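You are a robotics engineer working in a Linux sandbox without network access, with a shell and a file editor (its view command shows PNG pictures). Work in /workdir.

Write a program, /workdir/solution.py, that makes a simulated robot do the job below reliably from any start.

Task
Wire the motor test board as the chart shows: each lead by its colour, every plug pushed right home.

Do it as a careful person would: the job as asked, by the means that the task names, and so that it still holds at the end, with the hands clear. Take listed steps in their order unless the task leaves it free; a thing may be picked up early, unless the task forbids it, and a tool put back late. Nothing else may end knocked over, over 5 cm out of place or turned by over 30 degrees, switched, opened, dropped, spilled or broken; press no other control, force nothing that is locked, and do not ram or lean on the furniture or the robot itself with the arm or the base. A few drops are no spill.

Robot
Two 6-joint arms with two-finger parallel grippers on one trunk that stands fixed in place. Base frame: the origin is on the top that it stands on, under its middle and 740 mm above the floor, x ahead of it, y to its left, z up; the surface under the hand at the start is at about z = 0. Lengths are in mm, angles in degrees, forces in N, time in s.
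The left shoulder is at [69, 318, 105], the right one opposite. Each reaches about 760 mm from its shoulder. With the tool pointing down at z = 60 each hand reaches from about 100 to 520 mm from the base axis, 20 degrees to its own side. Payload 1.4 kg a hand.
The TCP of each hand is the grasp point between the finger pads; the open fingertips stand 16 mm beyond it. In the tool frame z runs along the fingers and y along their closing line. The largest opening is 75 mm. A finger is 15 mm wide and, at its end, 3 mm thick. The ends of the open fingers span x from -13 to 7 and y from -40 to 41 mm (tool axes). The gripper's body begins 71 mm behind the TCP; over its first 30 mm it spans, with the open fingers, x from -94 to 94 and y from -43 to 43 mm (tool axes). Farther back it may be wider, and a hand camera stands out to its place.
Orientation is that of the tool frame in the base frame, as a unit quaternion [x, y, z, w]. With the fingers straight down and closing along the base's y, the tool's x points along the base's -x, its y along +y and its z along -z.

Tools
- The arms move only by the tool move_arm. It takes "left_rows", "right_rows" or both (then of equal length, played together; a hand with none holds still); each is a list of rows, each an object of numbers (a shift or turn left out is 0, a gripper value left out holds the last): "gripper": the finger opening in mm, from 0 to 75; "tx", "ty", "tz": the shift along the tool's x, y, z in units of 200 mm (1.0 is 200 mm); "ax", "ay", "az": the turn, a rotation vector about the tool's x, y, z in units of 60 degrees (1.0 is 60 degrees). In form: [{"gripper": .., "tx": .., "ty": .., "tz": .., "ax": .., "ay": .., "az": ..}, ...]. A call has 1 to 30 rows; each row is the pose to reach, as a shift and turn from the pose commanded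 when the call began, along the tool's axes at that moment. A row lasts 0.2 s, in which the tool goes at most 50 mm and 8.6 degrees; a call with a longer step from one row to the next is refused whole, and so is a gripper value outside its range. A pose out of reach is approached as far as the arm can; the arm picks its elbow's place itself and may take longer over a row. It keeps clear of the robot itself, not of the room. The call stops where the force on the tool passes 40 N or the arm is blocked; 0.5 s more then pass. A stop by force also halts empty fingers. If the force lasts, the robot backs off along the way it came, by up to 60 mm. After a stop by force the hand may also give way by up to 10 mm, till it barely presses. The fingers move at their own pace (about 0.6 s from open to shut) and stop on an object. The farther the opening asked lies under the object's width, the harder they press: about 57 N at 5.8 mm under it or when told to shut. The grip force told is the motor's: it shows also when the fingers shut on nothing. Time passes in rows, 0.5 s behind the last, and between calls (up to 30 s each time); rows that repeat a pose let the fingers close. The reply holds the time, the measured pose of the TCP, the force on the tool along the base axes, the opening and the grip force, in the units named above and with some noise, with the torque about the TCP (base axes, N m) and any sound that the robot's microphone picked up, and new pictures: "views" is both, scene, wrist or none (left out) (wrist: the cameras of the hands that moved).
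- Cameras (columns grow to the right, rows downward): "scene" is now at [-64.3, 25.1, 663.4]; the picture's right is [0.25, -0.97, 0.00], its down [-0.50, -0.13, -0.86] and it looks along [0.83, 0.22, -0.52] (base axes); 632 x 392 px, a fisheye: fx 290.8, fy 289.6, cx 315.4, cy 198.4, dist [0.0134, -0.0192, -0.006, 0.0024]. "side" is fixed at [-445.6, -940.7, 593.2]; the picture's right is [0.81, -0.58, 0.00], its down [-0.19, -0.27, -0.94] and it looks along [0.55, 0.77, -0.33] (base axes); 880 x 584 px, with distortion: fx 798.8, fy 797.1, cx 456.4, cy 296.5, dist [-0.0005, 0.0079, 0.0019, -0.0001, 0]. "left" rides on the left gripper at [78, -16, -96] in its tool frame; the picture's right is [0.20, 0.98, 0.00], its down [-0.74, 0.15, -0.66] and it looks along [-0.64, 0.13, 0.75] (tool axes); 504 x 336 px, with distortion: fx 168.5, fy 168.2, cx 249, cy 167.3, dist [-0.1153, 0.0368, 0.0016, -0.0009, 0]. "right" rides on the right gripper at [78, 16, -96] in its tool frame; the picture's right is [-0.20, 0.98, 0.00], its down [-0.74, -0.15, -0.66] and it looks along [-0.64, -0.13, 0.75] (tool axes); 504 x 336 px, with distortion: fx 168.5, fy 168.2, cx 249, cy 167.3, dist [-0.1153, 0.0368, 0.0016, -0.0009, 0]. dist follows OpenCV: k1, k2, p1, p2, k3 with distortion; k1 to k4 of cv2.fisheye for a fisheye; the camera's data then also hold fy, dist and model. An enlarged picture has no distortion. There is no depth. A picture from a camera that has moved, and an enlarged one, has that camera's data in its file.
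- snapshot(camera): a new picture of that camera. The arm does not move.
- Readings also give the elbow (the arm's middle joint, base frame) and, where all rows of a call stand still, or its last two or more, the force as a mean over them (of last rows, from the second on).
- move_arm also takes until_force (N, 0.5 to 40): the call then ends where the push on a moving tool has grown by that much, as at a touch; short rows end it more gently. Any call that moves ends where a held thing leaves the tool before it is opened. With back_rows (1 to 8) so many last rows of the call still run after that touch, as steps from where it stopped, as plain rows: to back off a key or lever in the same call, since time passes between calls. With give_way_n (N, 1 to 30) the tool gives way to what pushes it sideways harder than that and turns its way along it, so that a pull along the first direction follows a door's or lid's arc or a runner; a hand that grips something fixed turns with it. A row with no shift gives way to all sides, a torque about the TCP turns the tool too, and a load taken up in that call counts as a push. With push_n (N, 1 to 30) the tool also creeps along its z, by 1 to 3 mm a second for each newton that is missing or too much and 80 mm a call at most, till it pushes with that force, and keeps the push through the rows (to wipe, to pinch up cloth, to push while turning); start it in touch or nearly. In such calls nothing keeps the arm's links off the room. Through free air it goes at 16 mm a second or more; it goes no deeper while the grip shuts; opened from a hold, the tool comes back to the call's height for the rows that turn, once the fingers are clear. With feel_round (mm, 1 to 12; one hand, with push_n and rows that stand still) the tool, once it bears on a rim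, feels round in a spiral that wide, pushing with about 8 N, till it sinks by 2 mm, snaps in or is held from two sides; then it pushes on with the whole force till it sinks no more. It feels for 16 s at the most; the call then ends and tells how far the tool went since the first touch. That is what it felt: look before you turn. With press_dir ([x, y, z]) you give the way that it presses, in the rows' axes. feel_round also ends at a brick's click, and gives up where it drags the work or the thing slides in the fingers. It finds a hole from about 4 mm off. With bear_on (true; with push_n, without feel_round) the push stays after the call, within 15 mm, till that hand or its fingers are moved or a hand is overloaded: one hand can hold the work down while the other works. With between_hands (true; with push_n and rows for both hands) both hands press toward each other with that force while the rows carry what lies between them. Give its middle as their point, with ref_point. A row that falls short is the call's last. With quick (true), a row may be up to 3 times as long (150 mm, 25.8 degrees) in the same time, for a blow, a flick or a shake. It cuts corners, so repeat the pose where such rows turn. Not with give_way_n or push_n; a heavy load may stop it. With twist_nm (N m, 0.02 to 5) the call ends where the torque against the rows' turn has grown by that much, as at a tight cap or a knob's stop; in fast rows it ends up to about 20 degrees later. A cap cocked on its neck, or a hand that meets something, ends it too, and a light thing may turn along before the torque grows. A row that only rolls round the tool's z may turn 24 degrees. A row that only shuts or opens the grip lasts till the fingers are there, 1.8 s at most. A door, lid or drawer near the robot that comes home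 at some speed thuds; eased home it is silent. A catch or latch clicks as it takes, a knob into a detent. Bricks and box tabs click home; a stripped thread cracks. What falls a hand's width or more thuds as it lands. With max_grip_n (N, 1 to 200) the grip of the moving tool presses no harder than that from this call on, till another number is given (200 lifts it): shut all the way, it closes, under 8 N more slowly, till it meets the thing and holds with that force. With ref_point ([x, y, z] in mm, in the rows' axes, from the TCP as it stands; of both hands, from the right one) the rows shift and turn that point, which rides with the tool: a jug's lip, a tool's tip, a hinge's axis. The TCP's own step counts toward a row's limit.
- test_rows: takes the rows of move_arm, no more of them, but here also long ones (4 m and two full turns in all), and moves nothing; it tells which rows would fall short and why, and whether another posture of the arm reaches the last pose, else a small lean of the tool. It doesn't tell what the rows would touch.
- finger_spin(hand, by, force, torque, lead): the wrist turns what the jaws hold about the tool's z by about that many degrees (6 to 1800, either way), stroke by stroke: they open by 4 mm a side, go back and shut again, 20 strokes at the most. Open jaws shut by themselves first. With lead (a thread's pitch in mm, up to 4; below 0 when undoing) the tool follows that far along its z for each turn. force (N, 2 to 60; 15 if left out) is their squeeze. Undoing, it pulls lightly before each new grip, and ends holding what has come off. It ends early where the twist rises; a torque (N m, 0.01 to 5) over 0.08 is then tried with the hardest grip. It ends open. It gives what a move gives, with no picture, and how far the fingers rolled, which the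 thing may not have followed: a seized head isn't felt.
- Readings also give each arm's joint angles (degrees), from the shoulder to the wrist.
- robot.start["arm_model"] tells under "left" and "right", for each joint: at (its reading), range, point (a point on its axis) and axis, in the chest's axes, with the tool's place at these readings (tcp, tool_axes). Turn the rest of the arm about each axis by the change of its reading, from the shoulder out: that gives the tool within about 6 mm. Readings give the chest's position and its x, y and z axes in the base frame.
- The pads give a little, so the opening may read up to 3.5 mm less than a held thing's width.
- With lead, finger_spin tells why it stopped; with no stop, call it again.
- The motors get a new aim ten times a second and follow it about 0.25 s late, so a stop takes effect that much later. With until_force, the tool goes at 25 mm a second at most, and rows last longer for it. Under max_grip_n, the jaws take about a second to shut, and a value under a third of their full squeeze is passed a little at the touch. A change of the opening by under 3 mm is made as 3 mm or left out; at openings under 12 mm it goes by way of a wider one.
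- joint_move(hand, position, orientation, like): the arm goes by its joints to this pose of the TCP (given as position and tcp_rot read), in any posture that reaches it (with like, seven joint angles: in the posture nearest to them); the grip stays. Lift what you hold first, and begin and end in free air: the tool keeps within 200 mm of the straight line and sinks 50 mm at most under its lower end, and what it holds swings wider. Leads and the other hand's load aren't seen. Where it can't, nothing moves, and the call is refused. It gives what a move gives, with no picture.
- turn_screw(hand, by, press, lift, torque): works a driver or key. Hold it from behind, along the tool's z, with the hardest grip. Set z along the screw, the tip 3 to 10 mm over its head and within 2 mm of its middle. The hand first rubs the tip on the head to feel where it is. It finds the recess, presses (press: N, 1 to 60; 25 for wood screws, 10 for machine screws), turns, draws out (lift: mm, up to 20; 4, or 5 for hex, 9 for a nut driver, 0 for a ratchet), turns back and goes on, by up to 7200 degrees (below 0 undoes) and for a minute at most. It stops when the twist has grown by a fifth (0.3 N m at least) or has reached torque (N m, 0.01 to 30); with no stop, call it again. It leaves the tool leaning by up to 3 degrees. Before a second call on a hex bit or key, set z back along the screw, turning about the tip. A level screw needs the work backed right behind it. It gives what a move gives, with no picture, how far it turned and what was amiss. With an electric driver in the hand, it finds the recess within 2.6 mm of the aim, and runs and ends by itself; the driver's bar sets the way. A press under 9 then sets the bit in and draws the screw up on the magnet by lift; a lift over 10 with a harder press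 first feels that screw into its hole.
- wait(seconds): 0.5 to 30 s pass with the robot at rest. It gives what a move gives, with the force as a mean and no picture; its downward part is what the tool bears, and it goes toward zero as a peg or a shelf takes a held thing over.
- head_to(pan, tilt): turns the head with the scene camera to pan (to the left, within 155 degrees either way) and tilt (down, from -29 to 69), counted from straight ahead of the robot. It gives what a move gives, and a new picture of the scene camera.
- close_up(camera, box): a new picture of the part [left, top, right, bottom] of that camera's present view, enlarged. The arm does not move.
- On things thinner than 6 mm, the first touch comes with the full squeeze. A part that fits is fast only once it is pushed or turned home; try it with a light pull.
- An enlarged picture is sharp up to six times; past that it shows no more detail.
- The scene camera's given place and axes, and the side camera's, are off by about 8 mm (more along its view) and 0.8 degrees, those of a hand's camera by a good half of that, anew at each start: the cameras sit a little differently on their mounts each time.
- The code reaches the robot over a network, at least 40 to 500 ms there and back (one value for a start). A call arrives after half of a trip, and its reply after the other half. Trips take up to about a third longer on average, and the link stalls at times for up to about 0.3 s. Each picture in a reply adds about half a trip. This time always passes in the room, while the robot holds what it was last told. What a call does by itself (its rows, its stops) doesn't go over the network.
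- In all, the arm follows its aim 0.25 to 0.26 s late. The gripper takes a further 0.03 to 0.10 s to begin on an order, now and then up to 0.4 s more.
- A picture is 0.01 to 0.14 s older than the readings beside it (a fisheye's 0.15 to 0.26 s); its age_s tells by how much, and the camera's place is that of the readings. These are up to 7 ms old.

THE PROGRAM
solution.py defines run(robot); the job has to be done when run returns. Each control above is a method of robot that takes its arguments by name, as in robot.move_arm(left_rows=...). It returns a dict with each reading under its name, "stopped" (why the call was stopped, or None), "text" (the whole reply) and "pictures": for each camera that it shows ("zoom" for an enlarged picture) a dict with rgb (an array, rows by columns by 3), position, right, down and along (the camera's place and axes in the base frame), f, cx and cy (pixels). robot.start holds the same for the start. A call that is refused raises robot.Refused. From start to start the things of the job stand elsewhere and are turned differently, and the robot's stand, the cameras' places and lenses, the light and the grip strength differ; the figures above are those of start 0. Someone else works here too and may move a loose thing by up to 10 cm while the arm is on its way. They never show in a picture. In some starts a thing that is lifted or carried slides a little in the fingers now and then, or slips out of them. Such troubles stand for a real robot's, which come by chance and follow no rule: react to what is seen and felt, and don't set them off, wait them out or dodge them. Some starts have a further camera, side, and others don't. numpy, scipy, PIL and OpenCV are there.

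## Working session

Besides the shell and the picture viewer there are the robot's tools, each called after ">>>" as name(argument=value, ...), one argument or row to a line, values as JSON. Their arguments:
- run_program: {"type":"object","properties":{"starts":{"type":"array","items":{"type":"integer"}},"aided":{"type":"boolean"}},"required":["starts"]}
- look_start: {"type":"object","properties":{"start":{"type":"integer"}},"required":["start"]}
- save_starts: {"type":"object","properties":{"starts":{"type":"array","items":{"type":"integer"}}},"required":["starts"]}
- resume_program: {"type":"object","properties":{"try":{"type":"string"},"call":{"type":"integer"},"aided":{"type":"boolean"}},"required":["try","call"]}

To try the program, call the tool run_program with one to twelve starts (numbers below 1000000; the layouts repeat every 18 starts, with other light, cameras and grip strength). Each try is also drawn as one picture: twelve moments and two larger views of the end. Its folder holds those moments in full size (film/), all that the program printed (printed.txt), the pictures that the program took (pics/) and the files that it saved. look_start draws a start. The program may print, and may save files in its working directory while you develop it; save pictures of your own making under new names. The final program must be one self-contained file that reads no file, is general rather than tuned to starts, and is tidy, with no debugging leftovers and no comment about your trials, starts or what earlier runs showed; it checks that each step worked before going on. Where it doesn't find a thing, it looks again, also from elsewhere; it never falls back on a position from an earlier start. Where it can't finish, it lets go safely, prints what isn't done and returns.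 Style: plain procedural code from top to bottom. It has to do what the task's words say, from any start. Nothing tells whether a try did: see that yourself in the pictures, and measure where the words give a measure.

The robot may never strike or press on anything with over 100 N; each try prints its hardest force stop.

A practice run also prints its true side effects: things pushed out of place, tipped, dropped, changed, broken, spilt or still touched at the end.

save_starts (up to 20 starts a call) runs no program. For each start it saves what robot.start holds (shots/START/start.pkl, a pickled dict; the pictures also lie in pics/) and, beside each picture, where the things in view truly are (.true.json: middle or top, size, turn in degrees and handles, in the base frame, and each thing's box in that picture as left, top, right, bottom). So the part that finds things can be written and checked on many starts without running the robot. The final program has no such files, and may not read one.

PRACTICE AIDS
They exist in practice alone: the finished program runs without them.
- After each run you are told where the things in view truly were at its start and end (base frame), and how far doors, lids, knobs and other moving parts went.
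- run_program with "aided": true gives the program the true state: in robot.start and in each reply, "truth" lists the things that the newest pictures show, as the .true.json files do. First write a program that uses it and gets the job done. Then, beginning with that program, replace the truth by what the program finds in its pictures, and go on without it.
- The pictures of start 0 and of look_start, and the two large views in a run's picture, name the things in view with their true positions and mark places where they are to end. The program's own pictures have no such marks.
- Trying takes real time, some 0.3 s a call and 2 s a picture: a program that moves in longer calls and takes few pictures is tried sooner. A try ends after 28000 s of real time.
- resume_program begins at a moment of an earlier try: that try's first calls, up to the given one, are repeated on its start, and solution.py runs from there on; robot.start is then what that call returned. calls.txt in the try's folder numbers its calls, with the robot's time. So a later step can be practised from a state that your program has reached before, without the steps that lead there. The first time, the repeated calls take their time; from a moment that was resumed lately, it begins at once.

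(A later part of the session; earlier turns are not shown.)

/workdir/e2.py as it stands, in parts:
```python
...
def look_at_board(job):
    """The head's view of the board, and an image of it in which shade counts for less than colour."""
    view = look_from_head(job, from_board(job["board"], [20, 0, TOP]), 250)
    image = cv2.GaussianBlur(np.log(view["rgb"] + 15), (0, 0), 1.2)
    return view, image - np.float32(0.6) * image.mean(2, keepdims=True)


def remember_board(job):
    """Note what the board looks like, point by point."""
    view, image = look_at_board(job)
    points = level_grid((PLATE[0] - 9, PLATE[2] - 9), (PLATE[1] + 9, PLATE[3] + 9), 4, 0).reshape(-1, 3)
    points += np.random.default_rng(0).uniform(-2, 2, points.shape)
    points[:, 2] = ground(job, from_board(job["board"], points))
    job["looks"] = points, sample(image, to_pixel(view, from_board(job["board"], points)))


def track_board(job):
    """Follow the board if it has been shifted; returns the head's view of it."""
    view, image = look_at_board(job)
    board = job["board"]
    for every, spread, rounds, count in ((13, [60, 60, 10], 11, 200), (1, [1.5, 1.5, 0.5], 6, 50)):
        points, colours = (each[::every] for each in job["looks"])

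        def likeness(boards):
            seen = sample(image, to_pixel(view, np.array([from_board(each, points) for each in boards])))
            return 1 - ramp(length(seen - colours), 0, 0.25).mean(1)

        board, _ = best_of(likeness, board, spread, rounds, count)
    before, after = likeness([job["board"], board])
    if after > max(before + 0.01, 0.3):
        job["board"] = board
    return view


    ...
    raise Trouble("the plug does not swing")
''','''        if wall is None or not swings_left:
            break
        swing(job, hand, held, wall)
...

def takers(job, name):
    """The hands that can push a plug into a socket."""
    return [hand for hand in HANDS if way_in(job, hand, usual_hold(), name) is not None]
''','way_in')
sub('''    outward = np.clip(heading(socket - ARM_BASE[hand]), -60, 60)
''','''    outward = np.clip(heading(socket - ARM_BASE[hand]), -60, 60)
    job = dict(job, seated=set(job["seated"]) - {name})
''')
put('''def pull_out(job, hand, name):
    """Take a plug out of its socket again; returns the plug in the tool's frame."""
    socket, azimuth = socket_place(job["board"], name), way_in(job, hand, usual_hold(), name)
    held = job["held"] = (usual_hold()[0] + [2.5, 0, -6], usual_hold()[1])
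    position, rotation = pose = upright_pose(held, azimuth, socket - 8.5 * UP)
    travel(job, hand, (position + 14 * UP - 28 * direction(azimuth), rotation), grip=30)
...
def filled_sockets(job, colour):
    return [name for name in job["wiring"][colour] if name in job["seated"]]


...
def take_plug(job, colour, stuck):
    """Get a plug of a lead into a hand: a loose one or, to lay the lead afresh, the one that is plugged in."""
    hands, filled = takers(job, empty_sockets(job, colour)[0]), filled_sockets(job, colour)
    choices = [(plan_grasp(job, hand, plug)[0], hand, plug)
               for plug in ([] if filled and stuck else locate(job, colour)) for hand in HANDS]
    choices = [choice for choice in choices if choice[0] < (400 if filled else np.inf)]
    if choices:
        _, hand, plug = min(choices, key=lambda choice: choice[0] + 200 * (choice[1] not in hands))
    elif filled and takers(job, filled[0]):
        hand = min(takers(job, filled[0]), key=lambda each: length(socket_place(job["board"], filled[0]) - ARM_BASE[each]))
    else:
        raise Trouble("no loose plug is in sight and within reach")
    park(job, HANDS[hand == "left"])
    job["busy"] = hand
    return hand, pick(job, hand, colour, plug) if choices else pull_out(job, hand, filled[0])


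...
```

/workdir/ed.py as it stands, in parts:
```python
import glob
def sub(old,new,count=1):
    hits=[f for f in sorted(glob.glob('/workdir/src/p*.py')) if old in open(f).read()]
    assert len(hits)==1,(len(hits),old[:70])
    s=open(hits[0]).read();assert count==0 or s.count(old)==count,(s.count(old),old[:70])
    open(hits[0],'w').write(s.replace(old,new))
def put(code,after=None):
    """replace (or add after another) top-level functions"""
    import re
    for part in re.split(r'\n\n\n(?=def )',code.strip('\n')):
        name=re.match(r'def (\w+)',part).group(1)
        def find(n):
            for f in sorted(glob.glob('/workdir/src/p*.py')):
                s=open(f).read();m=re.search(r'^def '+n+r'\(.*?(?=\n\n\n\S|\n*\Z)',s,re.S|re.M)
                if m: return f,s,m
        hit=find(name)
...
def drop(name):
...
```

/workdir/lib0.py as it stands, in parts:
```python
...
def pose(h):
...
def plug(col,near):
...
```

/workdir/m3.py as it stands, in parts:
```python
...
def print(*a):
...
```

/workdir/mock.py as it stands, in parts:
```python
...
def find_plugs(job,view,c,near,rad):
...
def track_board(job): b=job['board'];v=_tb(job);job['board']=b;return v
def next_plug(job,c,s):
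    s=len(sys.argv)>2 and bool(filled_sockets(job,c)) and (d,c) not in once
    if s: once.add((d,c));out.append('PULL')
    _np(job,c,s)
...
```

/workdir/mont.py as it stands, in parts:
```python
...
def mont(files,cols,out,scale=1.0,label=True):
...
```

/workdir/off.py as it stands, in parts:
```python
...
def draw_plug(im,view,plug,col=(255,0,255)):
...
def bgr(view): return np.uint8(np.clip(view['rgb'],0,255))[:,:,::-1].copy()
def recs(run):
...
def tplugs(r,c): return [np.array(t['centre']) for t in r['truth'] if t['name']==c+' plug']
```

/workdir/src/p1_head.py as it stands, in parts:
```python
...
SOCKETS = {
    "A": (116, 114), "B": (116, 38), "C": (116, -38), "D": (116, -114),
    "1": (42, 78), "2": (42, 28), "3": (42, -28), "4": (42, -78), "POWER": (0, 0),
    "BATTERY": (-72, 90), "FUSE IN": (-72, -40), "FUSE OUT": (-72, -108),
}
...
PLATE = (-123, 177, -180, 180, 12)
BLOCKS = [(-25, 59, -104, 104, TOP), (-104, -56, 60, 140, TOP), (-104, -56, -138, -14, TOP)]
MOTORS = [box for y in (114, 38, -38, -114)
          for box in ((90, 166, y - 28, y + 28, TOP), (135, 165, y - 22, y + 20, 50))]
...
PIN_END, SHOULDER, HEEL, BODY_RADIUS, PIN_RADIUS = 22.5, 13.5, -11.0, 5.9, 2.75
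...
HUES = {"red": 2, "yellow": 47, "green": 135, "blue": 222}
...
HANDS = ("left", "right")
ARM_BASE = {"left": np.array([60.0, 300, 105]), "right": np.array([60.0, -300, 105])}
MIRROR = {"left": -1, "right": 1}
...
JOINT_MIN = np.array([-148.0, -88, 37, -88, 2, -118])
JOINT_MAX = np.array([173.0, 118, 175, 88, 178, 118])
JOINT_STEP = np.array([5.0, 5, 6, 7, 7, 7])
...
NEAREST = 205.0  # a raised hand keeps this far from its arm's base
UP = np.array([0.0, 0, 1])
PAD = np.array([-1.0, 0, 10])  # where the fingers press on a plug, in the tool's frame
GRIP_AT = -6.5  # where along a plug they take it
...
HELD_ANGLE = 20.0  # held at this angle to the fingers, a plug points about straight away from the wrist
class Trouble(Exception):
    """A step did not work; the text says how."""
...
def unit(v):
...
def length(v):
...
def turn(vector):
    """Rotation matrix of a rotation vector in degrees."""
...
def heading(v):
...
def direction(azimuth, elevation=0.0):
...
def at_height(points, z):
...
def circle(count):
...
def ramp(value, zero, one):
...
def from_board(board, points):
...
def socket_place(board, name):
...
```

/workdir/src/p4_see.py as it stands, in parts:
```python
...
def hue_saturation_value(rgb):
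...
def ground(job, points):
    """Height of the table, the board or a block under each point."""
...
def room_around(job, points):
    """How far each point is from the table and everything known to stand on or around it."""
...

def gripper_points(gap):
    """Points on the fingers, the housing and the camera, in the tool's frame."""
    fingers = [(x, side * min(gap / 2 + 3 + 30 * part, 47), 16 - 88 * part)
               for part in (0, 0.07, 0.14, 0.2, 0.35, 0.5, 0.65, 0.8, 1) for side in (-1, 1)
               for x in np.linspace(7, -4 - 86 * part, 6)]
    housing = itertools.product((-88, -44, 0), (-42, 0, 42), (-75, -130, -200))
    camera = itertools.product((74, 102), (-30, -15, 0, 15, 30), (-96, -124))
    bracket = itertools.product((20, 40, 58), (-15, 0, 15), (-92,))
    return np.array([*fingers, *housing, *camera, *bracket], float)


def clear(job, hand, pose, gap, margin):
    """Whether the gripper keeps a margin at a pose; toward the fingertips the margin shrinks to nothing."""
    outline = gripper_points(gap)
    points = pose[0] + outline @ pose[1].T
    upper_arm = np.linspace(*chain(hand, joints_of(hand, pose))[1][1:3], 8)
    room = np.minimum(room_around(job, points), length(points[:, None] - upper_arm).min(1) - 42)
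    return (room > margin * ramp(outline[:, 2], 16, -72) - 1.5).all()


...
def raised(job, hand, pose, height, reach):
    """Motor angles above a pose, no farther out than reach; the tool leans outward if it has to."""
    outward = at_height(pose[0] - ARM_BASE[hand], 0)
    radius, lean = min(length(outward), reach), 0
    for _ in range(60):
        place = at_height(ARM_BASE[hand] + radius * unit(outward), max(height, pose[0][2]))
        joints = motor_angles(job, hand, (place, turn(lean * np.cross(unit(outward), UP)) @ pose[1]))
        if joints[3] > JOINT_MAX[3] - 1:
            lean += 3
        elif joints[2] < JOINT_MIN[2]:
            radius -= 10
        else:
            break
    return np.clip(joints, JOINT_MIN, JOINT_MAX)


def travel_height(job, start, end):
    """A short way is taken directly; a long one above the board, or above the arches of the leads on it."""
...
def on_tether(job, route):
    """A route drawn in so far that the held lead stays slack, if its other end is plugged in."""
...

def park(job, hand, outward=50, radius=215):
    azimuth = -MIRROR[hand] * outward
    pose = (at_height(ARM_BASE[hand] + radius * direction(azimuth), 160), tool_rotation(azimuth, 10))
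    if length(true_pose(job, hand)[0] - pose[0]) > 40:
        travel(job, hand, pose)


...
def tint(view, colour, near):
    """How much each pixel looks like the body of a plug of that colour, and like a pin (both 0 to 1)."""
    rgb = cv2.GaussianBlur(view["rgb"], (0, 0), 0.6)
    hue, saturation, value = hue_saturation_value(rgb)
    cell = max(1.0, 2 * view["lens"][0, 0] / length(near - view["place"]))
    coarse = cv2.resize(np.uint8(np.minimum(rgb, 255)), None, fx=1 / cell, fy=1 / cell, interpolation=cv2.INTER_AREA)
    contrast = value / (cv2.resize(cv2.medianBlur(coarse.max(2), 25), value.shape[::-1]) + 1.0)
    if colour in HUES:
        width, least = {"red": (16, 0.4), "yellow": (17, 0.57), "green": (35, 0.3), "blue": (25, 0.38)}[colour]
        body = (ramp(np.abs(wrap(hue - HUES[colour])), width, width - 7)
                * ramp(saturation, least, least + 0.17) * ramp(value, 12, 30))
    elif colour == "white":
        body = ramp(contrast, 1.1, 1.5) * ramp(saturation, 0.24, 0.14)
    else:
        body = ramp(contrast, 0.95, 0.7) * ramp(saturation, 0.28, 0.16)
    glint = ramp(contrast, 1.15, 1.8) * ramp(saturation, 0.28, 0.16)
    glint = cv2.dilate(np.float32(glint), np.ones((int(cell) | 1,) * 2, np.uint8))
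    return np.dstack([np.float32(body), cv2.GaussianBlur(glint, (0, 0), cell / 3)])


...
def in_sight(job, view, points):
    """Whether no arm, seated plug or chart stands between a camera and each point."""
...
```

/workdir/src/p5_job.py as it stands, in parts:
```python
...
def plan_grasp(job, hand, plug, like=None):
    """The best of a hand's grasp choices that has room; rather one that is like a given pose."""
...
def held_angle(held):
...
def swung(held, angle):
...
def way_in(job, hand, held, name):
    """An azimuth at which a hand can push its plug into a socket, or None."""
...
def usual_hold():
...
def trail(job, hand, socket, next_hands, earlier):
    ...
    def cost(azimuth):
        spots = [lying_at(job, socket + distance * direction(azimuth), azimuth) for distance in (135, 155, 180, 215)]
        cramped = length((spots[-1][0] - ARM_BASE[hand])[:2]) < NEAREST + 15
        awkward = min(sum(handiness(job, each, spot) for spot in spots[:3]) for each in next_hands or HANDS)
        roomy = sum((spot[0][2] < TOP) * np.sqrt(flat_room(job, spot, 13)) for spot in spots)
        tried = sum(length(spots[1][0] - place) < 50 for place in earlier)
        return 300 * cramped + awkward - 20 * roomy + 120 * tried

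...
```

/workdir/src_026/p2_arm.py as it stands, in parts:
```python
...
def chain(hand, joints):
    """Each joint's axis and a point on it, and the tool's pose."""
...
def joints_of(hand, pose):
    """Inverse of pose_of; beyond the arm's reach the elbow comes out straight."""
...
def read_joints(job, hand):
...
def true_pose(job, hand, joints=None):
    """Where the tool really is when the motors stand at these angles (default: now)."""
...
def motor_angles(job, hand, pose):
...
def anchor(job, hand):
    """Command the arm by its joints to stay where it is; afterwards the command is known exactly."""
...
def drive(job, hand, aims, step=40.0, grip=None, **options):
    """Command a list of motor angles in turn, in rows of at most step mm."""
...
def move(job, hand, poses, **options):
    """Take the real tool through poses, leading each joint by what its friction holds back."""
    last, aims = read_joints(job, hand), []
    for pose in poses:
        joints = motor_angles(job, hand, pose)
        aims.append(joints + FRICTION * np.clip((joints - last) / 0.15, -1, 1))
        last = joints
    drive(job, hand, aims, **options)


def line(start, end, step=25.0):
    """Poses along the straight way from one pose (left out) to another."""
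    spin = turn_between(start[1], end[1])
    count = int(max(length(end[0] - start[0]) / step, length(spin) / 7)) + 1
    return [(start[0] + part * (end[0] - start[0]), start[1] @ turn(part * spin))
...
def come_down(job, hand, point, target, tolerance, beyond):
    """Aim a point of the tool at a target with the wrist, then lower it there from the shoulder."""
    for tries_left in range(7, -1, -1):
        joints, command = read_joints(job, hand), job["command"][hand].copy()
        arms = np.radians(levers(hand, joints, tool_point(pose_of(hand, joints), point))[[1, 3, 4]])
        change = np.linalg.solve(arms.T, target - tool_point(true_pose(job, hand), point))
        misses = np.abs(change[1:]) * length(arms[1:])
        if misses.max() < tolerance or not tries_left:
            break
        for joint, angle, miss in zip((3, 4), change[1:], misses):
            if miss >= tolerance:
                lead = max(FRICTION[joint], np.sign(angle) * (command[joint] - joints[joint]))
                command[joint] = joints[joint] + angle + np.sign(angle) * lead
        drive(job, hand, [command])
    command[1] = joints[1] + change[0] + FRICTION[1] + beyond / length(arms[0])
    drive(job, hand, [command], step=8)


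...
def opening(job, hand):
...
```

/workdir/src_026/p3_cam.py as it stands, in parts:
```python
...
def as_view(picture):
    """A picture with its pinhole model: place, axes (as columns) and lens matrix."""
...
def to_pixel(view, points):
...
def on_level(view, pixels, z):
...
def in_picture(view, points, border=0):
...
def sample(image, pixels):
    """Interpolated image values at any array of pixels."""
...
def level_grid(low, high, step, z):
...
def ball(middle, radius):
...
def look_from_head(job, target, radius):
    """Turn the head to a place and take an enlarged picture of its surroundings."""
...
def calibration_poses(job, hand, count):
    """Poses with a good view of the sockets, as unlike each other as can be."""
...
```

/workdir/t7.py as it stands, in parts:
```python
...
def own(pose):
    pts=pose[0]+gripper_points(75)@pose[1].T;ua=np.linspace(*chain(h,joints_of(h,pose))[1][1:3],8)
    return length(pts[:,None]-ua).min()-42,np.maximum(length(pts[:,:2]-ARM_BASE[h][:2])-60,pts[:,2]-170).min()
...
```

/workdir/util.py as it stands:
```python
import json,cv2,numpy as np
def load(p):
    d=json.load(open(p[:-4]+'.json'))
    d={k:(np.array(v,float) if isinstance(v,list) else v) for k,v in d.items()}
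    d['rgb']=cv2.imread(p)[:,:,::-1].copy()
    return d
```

```bash
cd /workdir && cat > e3.py <<'E'
from ed import *
sub('def gripper_points(gap):','def gripper_points(hand, gap):')
sub('(74, 102), (-30, -15, 0, 15, 30), (-96, -124))','(74, 102), MIRROR[hand] * np.array([0, 15, 30]), (-96, -124))')
put('''def clear(job, hand, pose, gap, margin):
    """Whether the gripper keeps a margin at a pose; toward the fingertips the margin shrinks to nothing."""
    outline = gripper_points(hand, gap)
    points = pose[0] + outline @ pose[1].T
    upper_arm = np.linspace(*chain(hand, joints_of(hand, pose))[1][1:3], 8)
    room = np.minimum(room_around(job, points), length(points[:, None] - upper_arm).min(1) - 42)
    return reach_of(hand, pose[0]) > 135 and (room > margin * ramp(outline[:, 2], 16, -72) - 1.5).all()
''')
put('''def reach_of(hand, place):
    return length((place - ARM_BASE[hand])[:2])
''','motor_angles')
sub('length((spots[-1][0] - ARM_BASE[hand])[:2])','reach_of(hand, spots[-1][0])')
E
python3 e3.py; sed -i 's/gripper_points(75)/gripper_points(h,75)/' t7.py; python3 t7.py | cut -c1-8,56-116; cat > t8.py <<'E'
from off import *
B=[]
job,_=pickle.load(open('runs/031_start0/job229.pkl','rb'));job.update(seated={},walls=[],heaps=job['heaps']*0,offset=dict.fromkeys(HANDS,np.zeros(6)),shift=dict.fromkeys(HANDS,np.zeros(3)))
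for s in range(18):
    p=pickle.load(open(f'shots/{s}/start.pkl','rb'))['pictures']['scene'];v=as_view(p)
    hue,sat,val=hue_saturation_value(p['rgb']);g=ndimage.binary_opening((abs(hue-115)<40)&(sat>.1)&(sat<.4)&(val>80),iterations=1);L,n=ndimage.label(g)
    best=None
    for k in range(1,n+1):
        u=np.argwhere(L==k)[:,::-1].astype(float)
        if len(u)<600: continue
        q=on_level(v,cv2.fisheye.undistortPoints(u[None],v['lens'],np.array(p['dist'],float),P=v['lens'])[0],28)
        if best is None or q[:,0].mean()<best[:,0].mean(): best=q
    w=np.linalg.svd(best[:,:2]-best[:,:2].mean(0),full_matrices=False)[2][1];yaw=heading(w*np.sign(w[0]))
    b=np.r_[(best.mean(0)-16*direction(yaw))[:2],yaw];B.append(b);job['board']=b;job['chart']=(b,job['chart'][1])
    out=''
    for name in SOCKETS:
        out+=' '+name[-2:]+':'
        for h in HANDS:
            ok=[way_in(job,h,swung(usual_hold(),a),name) is not None for a in(10,15,20,26,32)]
            if any(ok): out+=h[0].upper() if all(ok) else h[0]+''.join('01'[o] for o in ok)
    print(s,b.round(),out)
pickle.dump(B,open('boards.pkl','wb'))
E
python3 t8.py
```

```text
 15 -25:1     -        90/-12/-15 115/ -4/  3 120/ -5/  2 120/  1/  2
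 15   0:5  90/ -8/-16 127/ -3/-13 165/  1/  3 165/ -2/ -1 136/  7/ -3
 15  20:4 110/  2/-11 154/  5/ -7 199/ -0/  1 198/  1/  1 137/  7/ -2
 15  38:6 140/ -5/ -5 180/ 24/  3 190/ 10/-27 188/  9/-20 175/ 28/ 11
 60 -25:1  79/  8/-11     -           -           -        98/-10/  6
 60   0:7  95/  6/-12  90/ -8/-18 146/ -4/-14 147/ -6/-14 120/  8/-12
 60  20:4 114/  6/ -2 139/  0/-12 190/  1/ -8 187/ -2/ -9 130/  5/ -6
 60  38:7 130/  5/ -8 168/  6/ -3 217/ -0/  0 214/  2/  2 130/  3/ -8
120 -25:      -           -           -           -           -      
120   0:4  95/  7/  7  76/  0/  6  80/-16/ 23  80/-18/  9  96/  8/  8
120  20:1  84/  5/-14     -       117/-15/  5  98/-14/  5  88/  7/-12
120  38:      -           -       190/ -1/-15 180/ -5/-17     -      
0 [333. 192.  -0.]  A:L B:L C:L D:Lr00011 1:L 2:L 3:Lr00001 4:Lr00111 ER:Lr00001 RY:L IN:Lr00111 UT:LR
1 [301. 202.   1.]  A:L B:L C:L D:Lr00011 1:L 2:L 3:Lr00001 4:Lr00111 ER:Lr00001 RY:L IN:Lr01111 UT:LR
2 [314.  47.  -6.]  A:L B:Lr00011 C:l01111r01111 D:l00011R 1:Lr00111 2:Lr01111 3:LR 4:LR ER:LR RY:Lr01111 IN:LR UT:LR
3 [341. -18.  -1.]  A:Lr00001 B:l01111r00111 C:l00011R D:R 1:Lr01111 2:LR 3:l01111R 4:l00111R ER:LR RY:LR IN:LR UT:l01111R
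4 [311.  81.   5.]  A:L B:Lr00001 C:Lr00111 D:l00111R 1:Lr00011 2:Lr00111 3:LR 4:LR ER:LR RY:Lr00111 IN:LR UT:LR
5 [281. 229.   5.]  A:L B:L C:L D:Lr00011 1:L 2:L 3:Lr00001 4:Lr00011 ER:Lr00001 RY:L IN:Lr00111 UT:LR
6 [334. -58.   1.]  A:Lr00011 B:l00111r01111 C:l00001R D:R 1:LR 2:LR 3:l00111R 4:l00011R ER:LR RY:LR IN:LR UT:l00111R
7 [333. 121.   1.]  A:L B:L C:Lr00011 D:l01111r00111 1:L 2:Lr00011 3:Lr00111 4:LR ER:Lr00111 RY:Lr00011 IN:LR UT:LR
8 [345.  53.  -7.]  A:L B:Lr00001 C:l00111r00111 D:l00011R 1:Lr00011 2:Lr00111 3:LR 4:LR ER:LR RY:Lr00111 IN:LR UT:LR
9 [342.  -9.  -0.]  A:Lr00001 B:l01111r00111 C:l00011r01111 D:l00001R 1:Lr01111 2:LR 3:LR 4:l00111R ER:LR RY:LR IN:LR UT:LR
10 [331. 172.  -5.]  A:L B:L C:Lr00001 D:Lr00111 1:L 2:L 3:Lr00011 4:Lr00111 ER:Lr00011 RY:L IN:Lr01111 UT:LR
11 [275. 264.   0.]  A:L B:L C:L D:Lr00001 1:L 2:L 3:L 4:Lr00011 ER:L RY:L IN:Lr00011 UT:Lr01111
12 [284. 162.   1.]  A:L B:L C:Lr00011 D:Lr01111 1:L 2:Lr00001 3:Lr00111 4:LR ER:Lr00111 RY:Lr00001 IN:LR UT:LR
13 [272. 296.   2.]  A:L B:L C:L D:L 1:L 2:L 3:L 4:Lr00001 ER:L RY:L IN:Lr00001 UT:Lr00111
14 [332. 239.   7.]  A:L B:L C:L D:L 1:L 2:L 3:L 4:Lr00001 ER:L RY:L IN:Lr00011 UT:Lr01111
15 [326. 250.   4.]  A:L B:L C:L D:L 1:L 2:L 3:L 4:Lr00001 ER:L RY:L IN:Lr00011 UT:Lr01111
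16 [280. 122.   8.]  A:L B:Lr00001 C:Lr00011 D:Lr01111 1:Lr00001 2:Lr00011 3:Lr01111 4:LR ER:Lr01111 RY:Lr00111 IN:LR UT:LR
17 [310. 228.  -4.]  A:L B:L C:L D:Lr00011 1:L 2:L 3:Lr00001 4:Lr00011 ER:L RY:L IN:Lr00011 UT:LR
```

```bash
cd /workdir && cat >> off.py <<'E'

def draw_board(im,view,board):
    for x0,x1,y0,y1,z in [PLATE,*BLOCKS,*MOTORS]:
        P=from_board(board,np.array([[x0,y0,z],[x1,y0,z],[x1,y1,z],[x0,y1,z],[x0,y0,z]]));P=np.vstack([np.linspace(a,b,40) for a,b in zip(P,P[1:])])
        for u in to_pixel(view,P)[in_picture(view,P)]: cv2.circle(im,tuple(np.int32(u)),1,(0,255,255),-1)
def crop(im,view,p,mm,size=336):
    u=to_pixel(view,p);k=size/2/(mm*view['lens'][0,0]/length(p-view['place']));return cv2.warpAffine(im,np.array([[k,0,size/2-k*u[0]],[0,k,size/2-k*u[1]]]),(size,size))
E
cat > t1.py <<'E'
from off import *
ims=[]
for r in recs('031_start4'):
    if r['n']==352 and r['kind']=='hand':
        job=r['job'];im=bgr(r['view']);draw_board(im,r['view'],job['board']);p=find_plugs(job,r['view'],'red',r['near'],55)[0][0];draw_plug(im,r['view'],p)
        c,pose,gap=plan_grasp(job,'left',p);P=pose[0]+gripper_points('left',24)@pose[1].T;print(c,gap,pose[1][:,2]*100,np.sort(room_around(job,P[24:]))[:4],p[1]*100,tplugs(r,'red'),p[0])
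        for u in to_pixel(r['view'],P[:60]): cv2.circle(im,tuple(np.int32(u)),1,(255,255,0),-1)
        ims.append(im)
    if r['n']==441 and r['kind']=='board':
        s=socket_place(r['job']['board'],'POWER');im=bgr(r['view']);draw_plug(im,r['view'],(s+SHOULDER*UP,-UP));ims.append(crop(im,r['view'],s,40));ims.append(cv2.resize(im,(336,336)))
for r in recs('031_start6'):
    if r['n']in(363,377,405) and r['kind']=='held': ims.append(bgr(r['view']))
mont(ims,3,'v/a.png',.9)
job,_=pickle.load(open('runs/031_start15/job43.pkl','rb'));print(job['board'],len(calibration_poses(job,'right',6)))
E
python3 t1.py
```

```text
27.5 28 [-18.1  16.5 -97. ] [1.  3.2 4.7 6.3] [-15.3  98.1  12.2] [array([278., 213.,  17.]), array([238., 167.,  44.])] [275.7 213.2  19.2]
[333.7 254.2   4.1] 0
```

View /workdir/v/a.png

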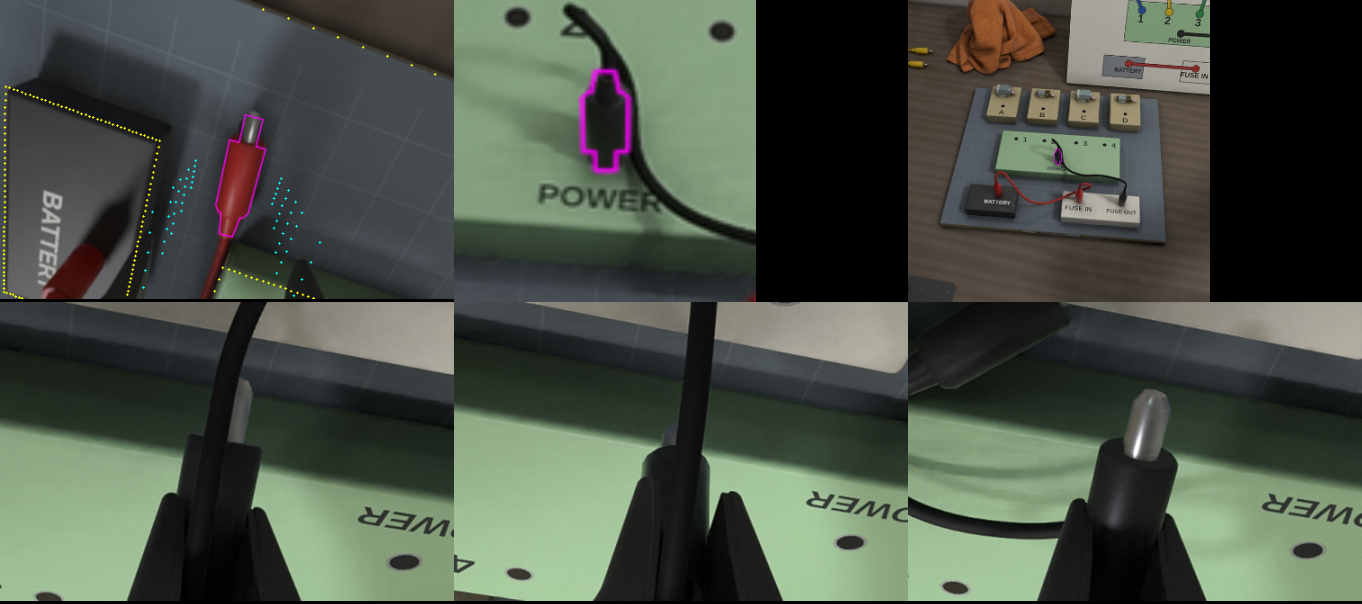

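```bash
cd /workdir && cat > e4.py <<'E'
from ed import *
sub('(room > margin * ramp(outline[:, 2], 16, -72) - 1.5).all()','(room > np.minimum(margin, 0.38 * (16 - outline[:, 2])) - 1.5).all()')
sub('''    drive(job, hand, aims, **options)


def line''','''    drive(job, hand, aims, **options)
    if np.abs(job["command"][hand] - read_joints(job, hand)).max() > 12:
        anchor(job, hand)
        raise Trouble("the arm does not follow")


def line''')
sub('command[joint] = joints[joint] + angle + np.sign(angle) * lead','command[joint] = joints[joint] + np.clip(angle + np.sign(angle) * lead, -5, 5)')
put('''def raised(job, hand, pose, height, reach=None):
    """Motor angles above a pose, or moved in or out to a reach; the tool leans outward if it has to."""
    outward, z = unit(at_height(pose[0] - ARM_BASE[hand], 0)), max(height, pose[0][2])
    reach, lean = max(reach or reach_of(hand, pose[0]), min(NEAREST, 90 + 0.7 * z)), 0
    for _ in range(60):
        place = at_height(ARM_BASE[hand] + reach * outward, z)
        joints = motor_angles(job, hand, (place, turn(lean * np.cross(outward, UP)) @ pose[1]))
        if joints[3] > JOINT_MAX[3] - 1:
            lean += 3
        elif joints[2] < JOINT_MIN[2]:
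            reach -= 10
        else:
            break
    return np.clip(joints, JOINT_MIN, JOINT_MAX)


def travel(job, hand, pose, height=None, hanging=0, **options):
    """Go to a pose through free air: up, round whatever is in the way of the hand or its load, and down."""
    start, gap, routes = true_pose(job, hand), opening(job, hand), []
    height = height or max(travel_height(job, start[0], pose[0]), start[0][2], pose[0][2])
    unavoidable = 2.0 * sum(not clear(job, hand, end, gap, 25) for end in (start, pose))
    for first, last in ((None, None), (None, 380), (380, None), (240, 240), (300, 300), (380, 380)):
        stops = [raised(job, hand, end, height, reach)
                 for end, reach in ((start, None), (start, first), (pose, last), (pose, None))]
        across = [true_pose(job, hand, stops[0])]
        for here, there in zip(stops, stops[1:]):
            count = int(np.ceil(np.abs((there - here) / JOINT_STEP).max()))
            across += [true_pose(job, hand, joints) for joints in np.linspace(here, there, count + 1)[1:]]
        route = on_tether(job, line(start, across[0], 40) + across[1:] + line(across[-1], pose, 40))
        faults = sum(1 + 5 * (not clear(job, hand, each, gap, 3)) for each in route
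                     if not clear(job, hand, each, gap, 25))
        if hanging:
            faults += 0.1 * (room_around(job, np.array([each[0] for each in across]) - hanging * UP) < 70).sum()
        routes.append((faults + 0.05 * len(route), route))
        if faults <= unavoidable:
            break
    move(job, hand, min(routes, key=lambda route: route[0])[1], step=49, **options)
''')
put('''def remember_board(job):
    """Note what the board looks like, point by point, and what shows where plugs will stand."""
    view, image = look_at_board(job)
    points = level_grid((PLATE[0] - 9, PLATE[2] - 9), (PLATE[1] + 9, PLATE[3] + 9), 4, 0).reshape(-1, 3)
    points += np.random.default_rng(0).uniform(-2, 2, points.shape)
    points[:, 2] = ground(job, from_board(job["board"], points))
    job["looks"] = points, sample(image, to_pixel(view, from_board(job["board"], points)))
    job["empty looks"] = {name: above_socket(job, view, image, name) for name in SOCKETS}


def above_socket(job, view, image, name):
    return sample(image, to_pixel(view, socket_place(job["board"], name) + np.arange(0, 24, 1.5)[:, None] * UP))


def inspect(job):
    """With the hands out of the way, see where the board is and whether a plug has come out again."""
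    for hand in HANDS:
        park(job, hand)
    view, image = track_board(job)
    for name, colour in list(job["seated"].items()):
        if np.median(length(above_socket(job, view, image, name) - job["empty looks"][name])) < 0.07:
            print(f"{colour} lead: the plug has come out of socket {name}")
            del job["seated"][name]
''')
sub('''    if after > max(before + 0.01, 0.3):
        job["board"] = board
    return view
''','''    if after > max(before + 0.01, 0.3) and length((board - job["board"]) * [1, 1, 2]) > 1.5:
        job["board"] = board
    return view, image
''')
sub("returns the head's view of it.","returns the head's view and image of it.")
put('''def takers(job, name):
    """The hands that can push a plug into a socket, rather those that have reach to spare."""
    for angles in ((12, 28), (18, 28), (25,)):
        hands = [hand for hand in HANDS
                 if all(way_in(job, hand, swung(usual_hold(), angle), name) is not None for angle in angles)]
        if hands:
            break
    return sorted(hands, key=lambda hand: reach_of(hand, socket_place(job["board"], name)))
''')
sub('''        hand = min(takers(job, filled[0]), key=lambda each: length(socket_place(job["board"], filled[0]) - ARM_BASE[each]))
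''','''        hand = takers(job, filled[0])[0]
''')
sub('''    socket, azimuth = socket_place(job["board"], name), way_in(job, hand, usual_hold(), name)
    held = job["held"] = (usual_hold()[0] + [2.5, 0, -6], usual_hold()[1])
''','''    middle, way = swung(usual_hold(), 25)
    socket, azimuth = socket_place(job["board"], name), way_in(job, hand, (middle, way), name)
    if azimuth is None:
        raise Trouble(f"socket {name} is out of reach")
    held = job["held"] = (middle + [1, 0, -5], way)
''')
sub('''        if wall is None or not swings_left:
''','''        if wall is None or not swings_left or held_angle(held) < HELD_ANGLE + 4:
''')
# ---- white and black: wide patches are no plugs
sub('''    contrast = value / (cv2.resize(cv2.medianBlur(coarse.max(2), 25), value.shape[::-1]) + 1.0)
''','''    around = cv2.medianBlur(coarse.max(2), 25)
    wide = [cv2.morphologyEx(coarse.max(2), kind, cv2.getStructuringElement(cv2.MORPH_ELLIPSE, (11, 11)))
            for kind in (cv2.MORPH_OPEN, cv2.MORPH_CLOSE)]
    lighter, darker = (value / (cv2.resize(each, value.shape[::-1]) + 1.0)
                       for each in (np.maximum(around, wide[0]), np.minimum(around, wide[1])))
''')
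sub('ramp(contrast, 1.1, 1.5)','ramp(lighter, 1.1, 1.5)');sub('ramp(contrast, 0.95, 0.7)','ramp(darker, 0.95, 0.7)');sub('ramp(contrast, 1.15, 1.8)','ramp(lighter, 1.15, 1.8)')
put('''def look_for(job, colour, place, size):
    """The loose plugs of a colour that the head sees round a place, each with how clear it is."""
    place = at_height(place, 0)
    tethers = [socket_place(job["board"], name) for name in filled_sockets(job, colour)]
    found = [(plug, quality) for plug, quality in find_plugs(job, look_from_head(job, place, size), colour, place, size + 30)
             if all(length(plug[0] - other) > 12 for other in job["mistaken"])
             and all(length(plug[0] - tether) < 280 for tether in tethers)]
    if size <= 150:
        return found
    closer = []
    for (middle, _), _ in found[:3]:
        if all(quality < 0.7 for _, quality in closer):
            closer += look_for(job, colour, middle, 150)
    return closer


def locate(job, colour):
    """The loose plugs of a colour; the head looks where they last were, then all over, round the arms."""
    x, y, _ = job["board"]
    tethers = [socket_place(job["board"], name) for name in filled_sockets(job, colour)]
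    wide = tethers or [(450, y + 440), (220, y + 450), (480, y - 420), (x, y), (200, y - 420)]
    looks = [(place, 150, stance) for place in job["last seen"].get(colour, []) for stance in STANCES]
    looks += [(place, 330, stance) for stance in STANCES[:3 - len(tethers)] for place in wide]
    found, done = [], []
    for place, size, stance in looks:
        if any(place is other for other in done):
            continue
        hand = "left" if place[1] > 0 else "right"
        park(job, HANDS[hand == "left"])
        park(job, hand, stance)
        found += look_for(job, colour, place, size)
        if size <= 150 and in_sight(job, {"place": job["eye"]}, ball(at_height(place, 0), 50)).all():
            done.append(place)
        enough = 0.5 if size <= 150 and colour in HUES else 0 if place is wide[-1] else 0.7
        if any(quality > enough for _, quality in found):
            found.sort(key=lambda fit: -fit[1])
            job["last seen"][colour] = [found[0][0][0]]
            return [plug for plug, quality in found[:2 - len(tethers)] if quality > 0.65 * found[0][1]]
    job["mistaken"].clear()
    return []
''','filled_sockets')
sub('''def park(job, hand, outward=50, radius=215):
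    azimuth = -MIRROR[hand] * outward
''','''def park(job, hand, stance=STANCES[0]):
    azimuth, radius = -MIRROR[hand] * stance[0], stance[1]
''')
sub('UP = np.array([0.0, 0, 1])\n','STANCES = ((50, 215), (-35, 380), (10, 400))  # where a hand waits: degrees to its own side, and reach\nUP = np.array([0.0, 0, 1])\n')
E
python3 e4.py; cat > t1.py <<'E'
from off import *
job,_=pickle.load(open('runs/031_start15/job43.pkl','rb'));job['chart']=job['chart'] if len(job['chart'][1])==5 else (job['board'],(215,415,-400,130,340));hand='right'
print(job['walls'],job['heaps'].max(),np.argwhere(job['heaps']>100).mean(0)*5-[100,1000])
for s,b in enumerate(pickle.load(open('boards.pkl','rb'))):
    job['board']=b;job['chart']=(b,job['chart'][1]);job['heaps']*=0
    print(s,[len(calibration_poses(job,h,60)) for h in HANDS],end=' ')
print()
for r in recs('031_start[04]'):
    if r['kind']=='board' and r['job']['seated'] and r['n'] in(441,228,416,415):
        r0=[q for q in recs(r['dir']) if q['kind']=='board'][0];out=[]
        for q in(r0,r):
            im=cv2.GaussianBlur(np.log(q['view']["rgb"] + 15), (0, 0), 1.2);im=im-np.float32(.6)*im.mean(2,keepdims=True);out.append(np.array([above_socket(q['job'],q['view'],im,n) for n in SOCKETS]))
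        print(list(r['job']['seated']),np.median(length(out[0]-out[1]),1)*100)
E
python3 t1.py; OMP_NUM_THREADS=1 python3 tfind.py 031 black white
```

```text
[(array([0., 1., 0.]), np.float64(954.1817874498294)), (array([1., 0., 0.]), np.float64(769.7366575110904))] 119.61605243444542 [660.6 460.3]
0 [31, 4] 1 [30, 5] 2 [27, 25] 3 [22, 30] 4 [29, 19] 5 [28, 2] 6 [19, 31] 7 [29, 11] 8 [26, 21] 9 [22, 27] 10 [29, 6] 11 [28, 2] 12 [30, 10] 13 [25, 0] 14 [32, 1] 15 [33, 0] 16 [32, 14] 17 [31, 2] 
['FUSE OUT', 'POWER'] [  0.6   0.5   0.5   0.4   0.4   0.3   2.9   1.7  94.5   0.9   0.4 101.6]
['FUSE OUT', 'POWER', 'BATTERY', 'FUSE IN'] [  0.3   0.3   0.4   0.3   0.6   0.4   0.4   0.6  96.5  93.8 104.8 100.5]
['FUSE OUT', 'POWER', 'BATTERY', 'FUSE IN'] [  0.6   0.4   0.7   0.4   0.4   0.4   0.4   0.6  95.7  94.2 104.8 101.2]
('black', 55) 10 true [66, 69, 69, 71, 72] 72.5 false [] missed 1
('black', 180) 12 true [50, 57, 69, 70, 72] 74.0 false [42, 44, 45] missed 8
('black', 360) 6 true [63, 66, 68, 69, 72] 68.5 false [48, 48, 48, 50, 50, 51] missed 33
('white', 55) 0 true [] 0 false [47, 49, 52, 54, 55, 60] missed 0
('white', 180) 0 true [] 0 false [91, 93, 93, 93, 93, 94] missed 0
('white', 360) 0 true [] 0 false [91, 91, 91, 92, 95, 96] missed 0
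0.3697627650366889
```

```bash
cd /workdir && cat > t9.py <<'E'
from off import *
ims=[];seen=set()
for r in recs(sys.argv[1]):
    if r['kind'] not in('head','hand'): continue
    job,v,rad,c=r['job'],r['view'],r['radius'],sys.argv[2]
    P=find_plugs(job,v,c,r['near'],rad)
    if c=='white':
        q=[round(float(q),2) for p,q in P if length(p[0][:2]-job['board'][:2])<200]
        if q: print(r['dir'],r['n'],rad,q,end=';')
    for t in tplugs(r,c):
        if abs(t[2]-44)>1 and length(t-r['near'])<rad and in_picture(v,t,15) and in_sight(job,v,t[None])[0] and not any(length(p[0]-t)<27 for p,q in P) and (rad,str(t//6)) not in seen:
            seen.add((rad,str(t//6)));tm=tint(v,c,r['near']);tm=np.uint8(np.dstack([tm[...,1],tm[...,0],tm[...,0]])*255)
            im=np.hstack([crop(i,v,t,50,170) for i in(bgr(v),tm)]);cv2.putText(im,f"{r['n']} {rad}",(2,12),0,.4,(0,255,255));ims.append(im)
if ims: mont(ims[:16],4,'v/a.png')
E
OMP_NUM_THREADS=1 python3 t9.py 031 white; OMP_NUM_THREADS=1 python3 t9.py 031 black
```

```text
031_start0 68 360 [0.53];031_start0 72 360 [0.6];031_start0 74 180 [0.51, 0.46];031_start0 76 180 [0.42];031_start0 284 180 [0.43];031_start0 295 180 [0.43];031_start0 377 180 [0.42];031_start4 78 180 [0.43];031_start4 80 360 [0.45];031_start4 82 180 [0.44];031_start4 86 360 [0.51];031_start4 88 180 [0.44];031_start4 90 180 [0.43, 0.42];031_start4 246 360 [0.51];031_start4 349 180 [0.44];031_start4 352 55 [0.46];031_start4 420 360 [0.47];031_start4 422 180 [0.61];031_start4 426 55 [0.54];031_start4 429 55 [0.44, 0.42, 0.42];031_start4 444 180 [0.49];031_start4 462 55 [0.43];031_start4 465 55 [0.6, 0.52, 0.49];031_start4 484 180 [0.51];031_start4 488 55 [0.47];031_start4 491 55 [0.55];031_start6 133 180 [0.46];031_start6 137 360 [0.48];031_start6 145 360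 [0.5, 0.47, 0.46];031_start6 152 180 [0.42];031_start6 180 360 [0.46];031_start6 188 360 [0.59, 0.47, 0.43];031_start6 192 360 [0.52];031_start6 203 360 [0.48];031_start6 217 360 [0.63];031_start6 223 180 [0.49];031_start6 236 360 [0.47];031_start6 242 360 [0.43, 0.43];031_start6 259 360 [0.52];031_start6 267 360 [0.55, 0.47, 0.43];031_start6 292 360 [0.62];031_start6 294 180 [0.48];
```

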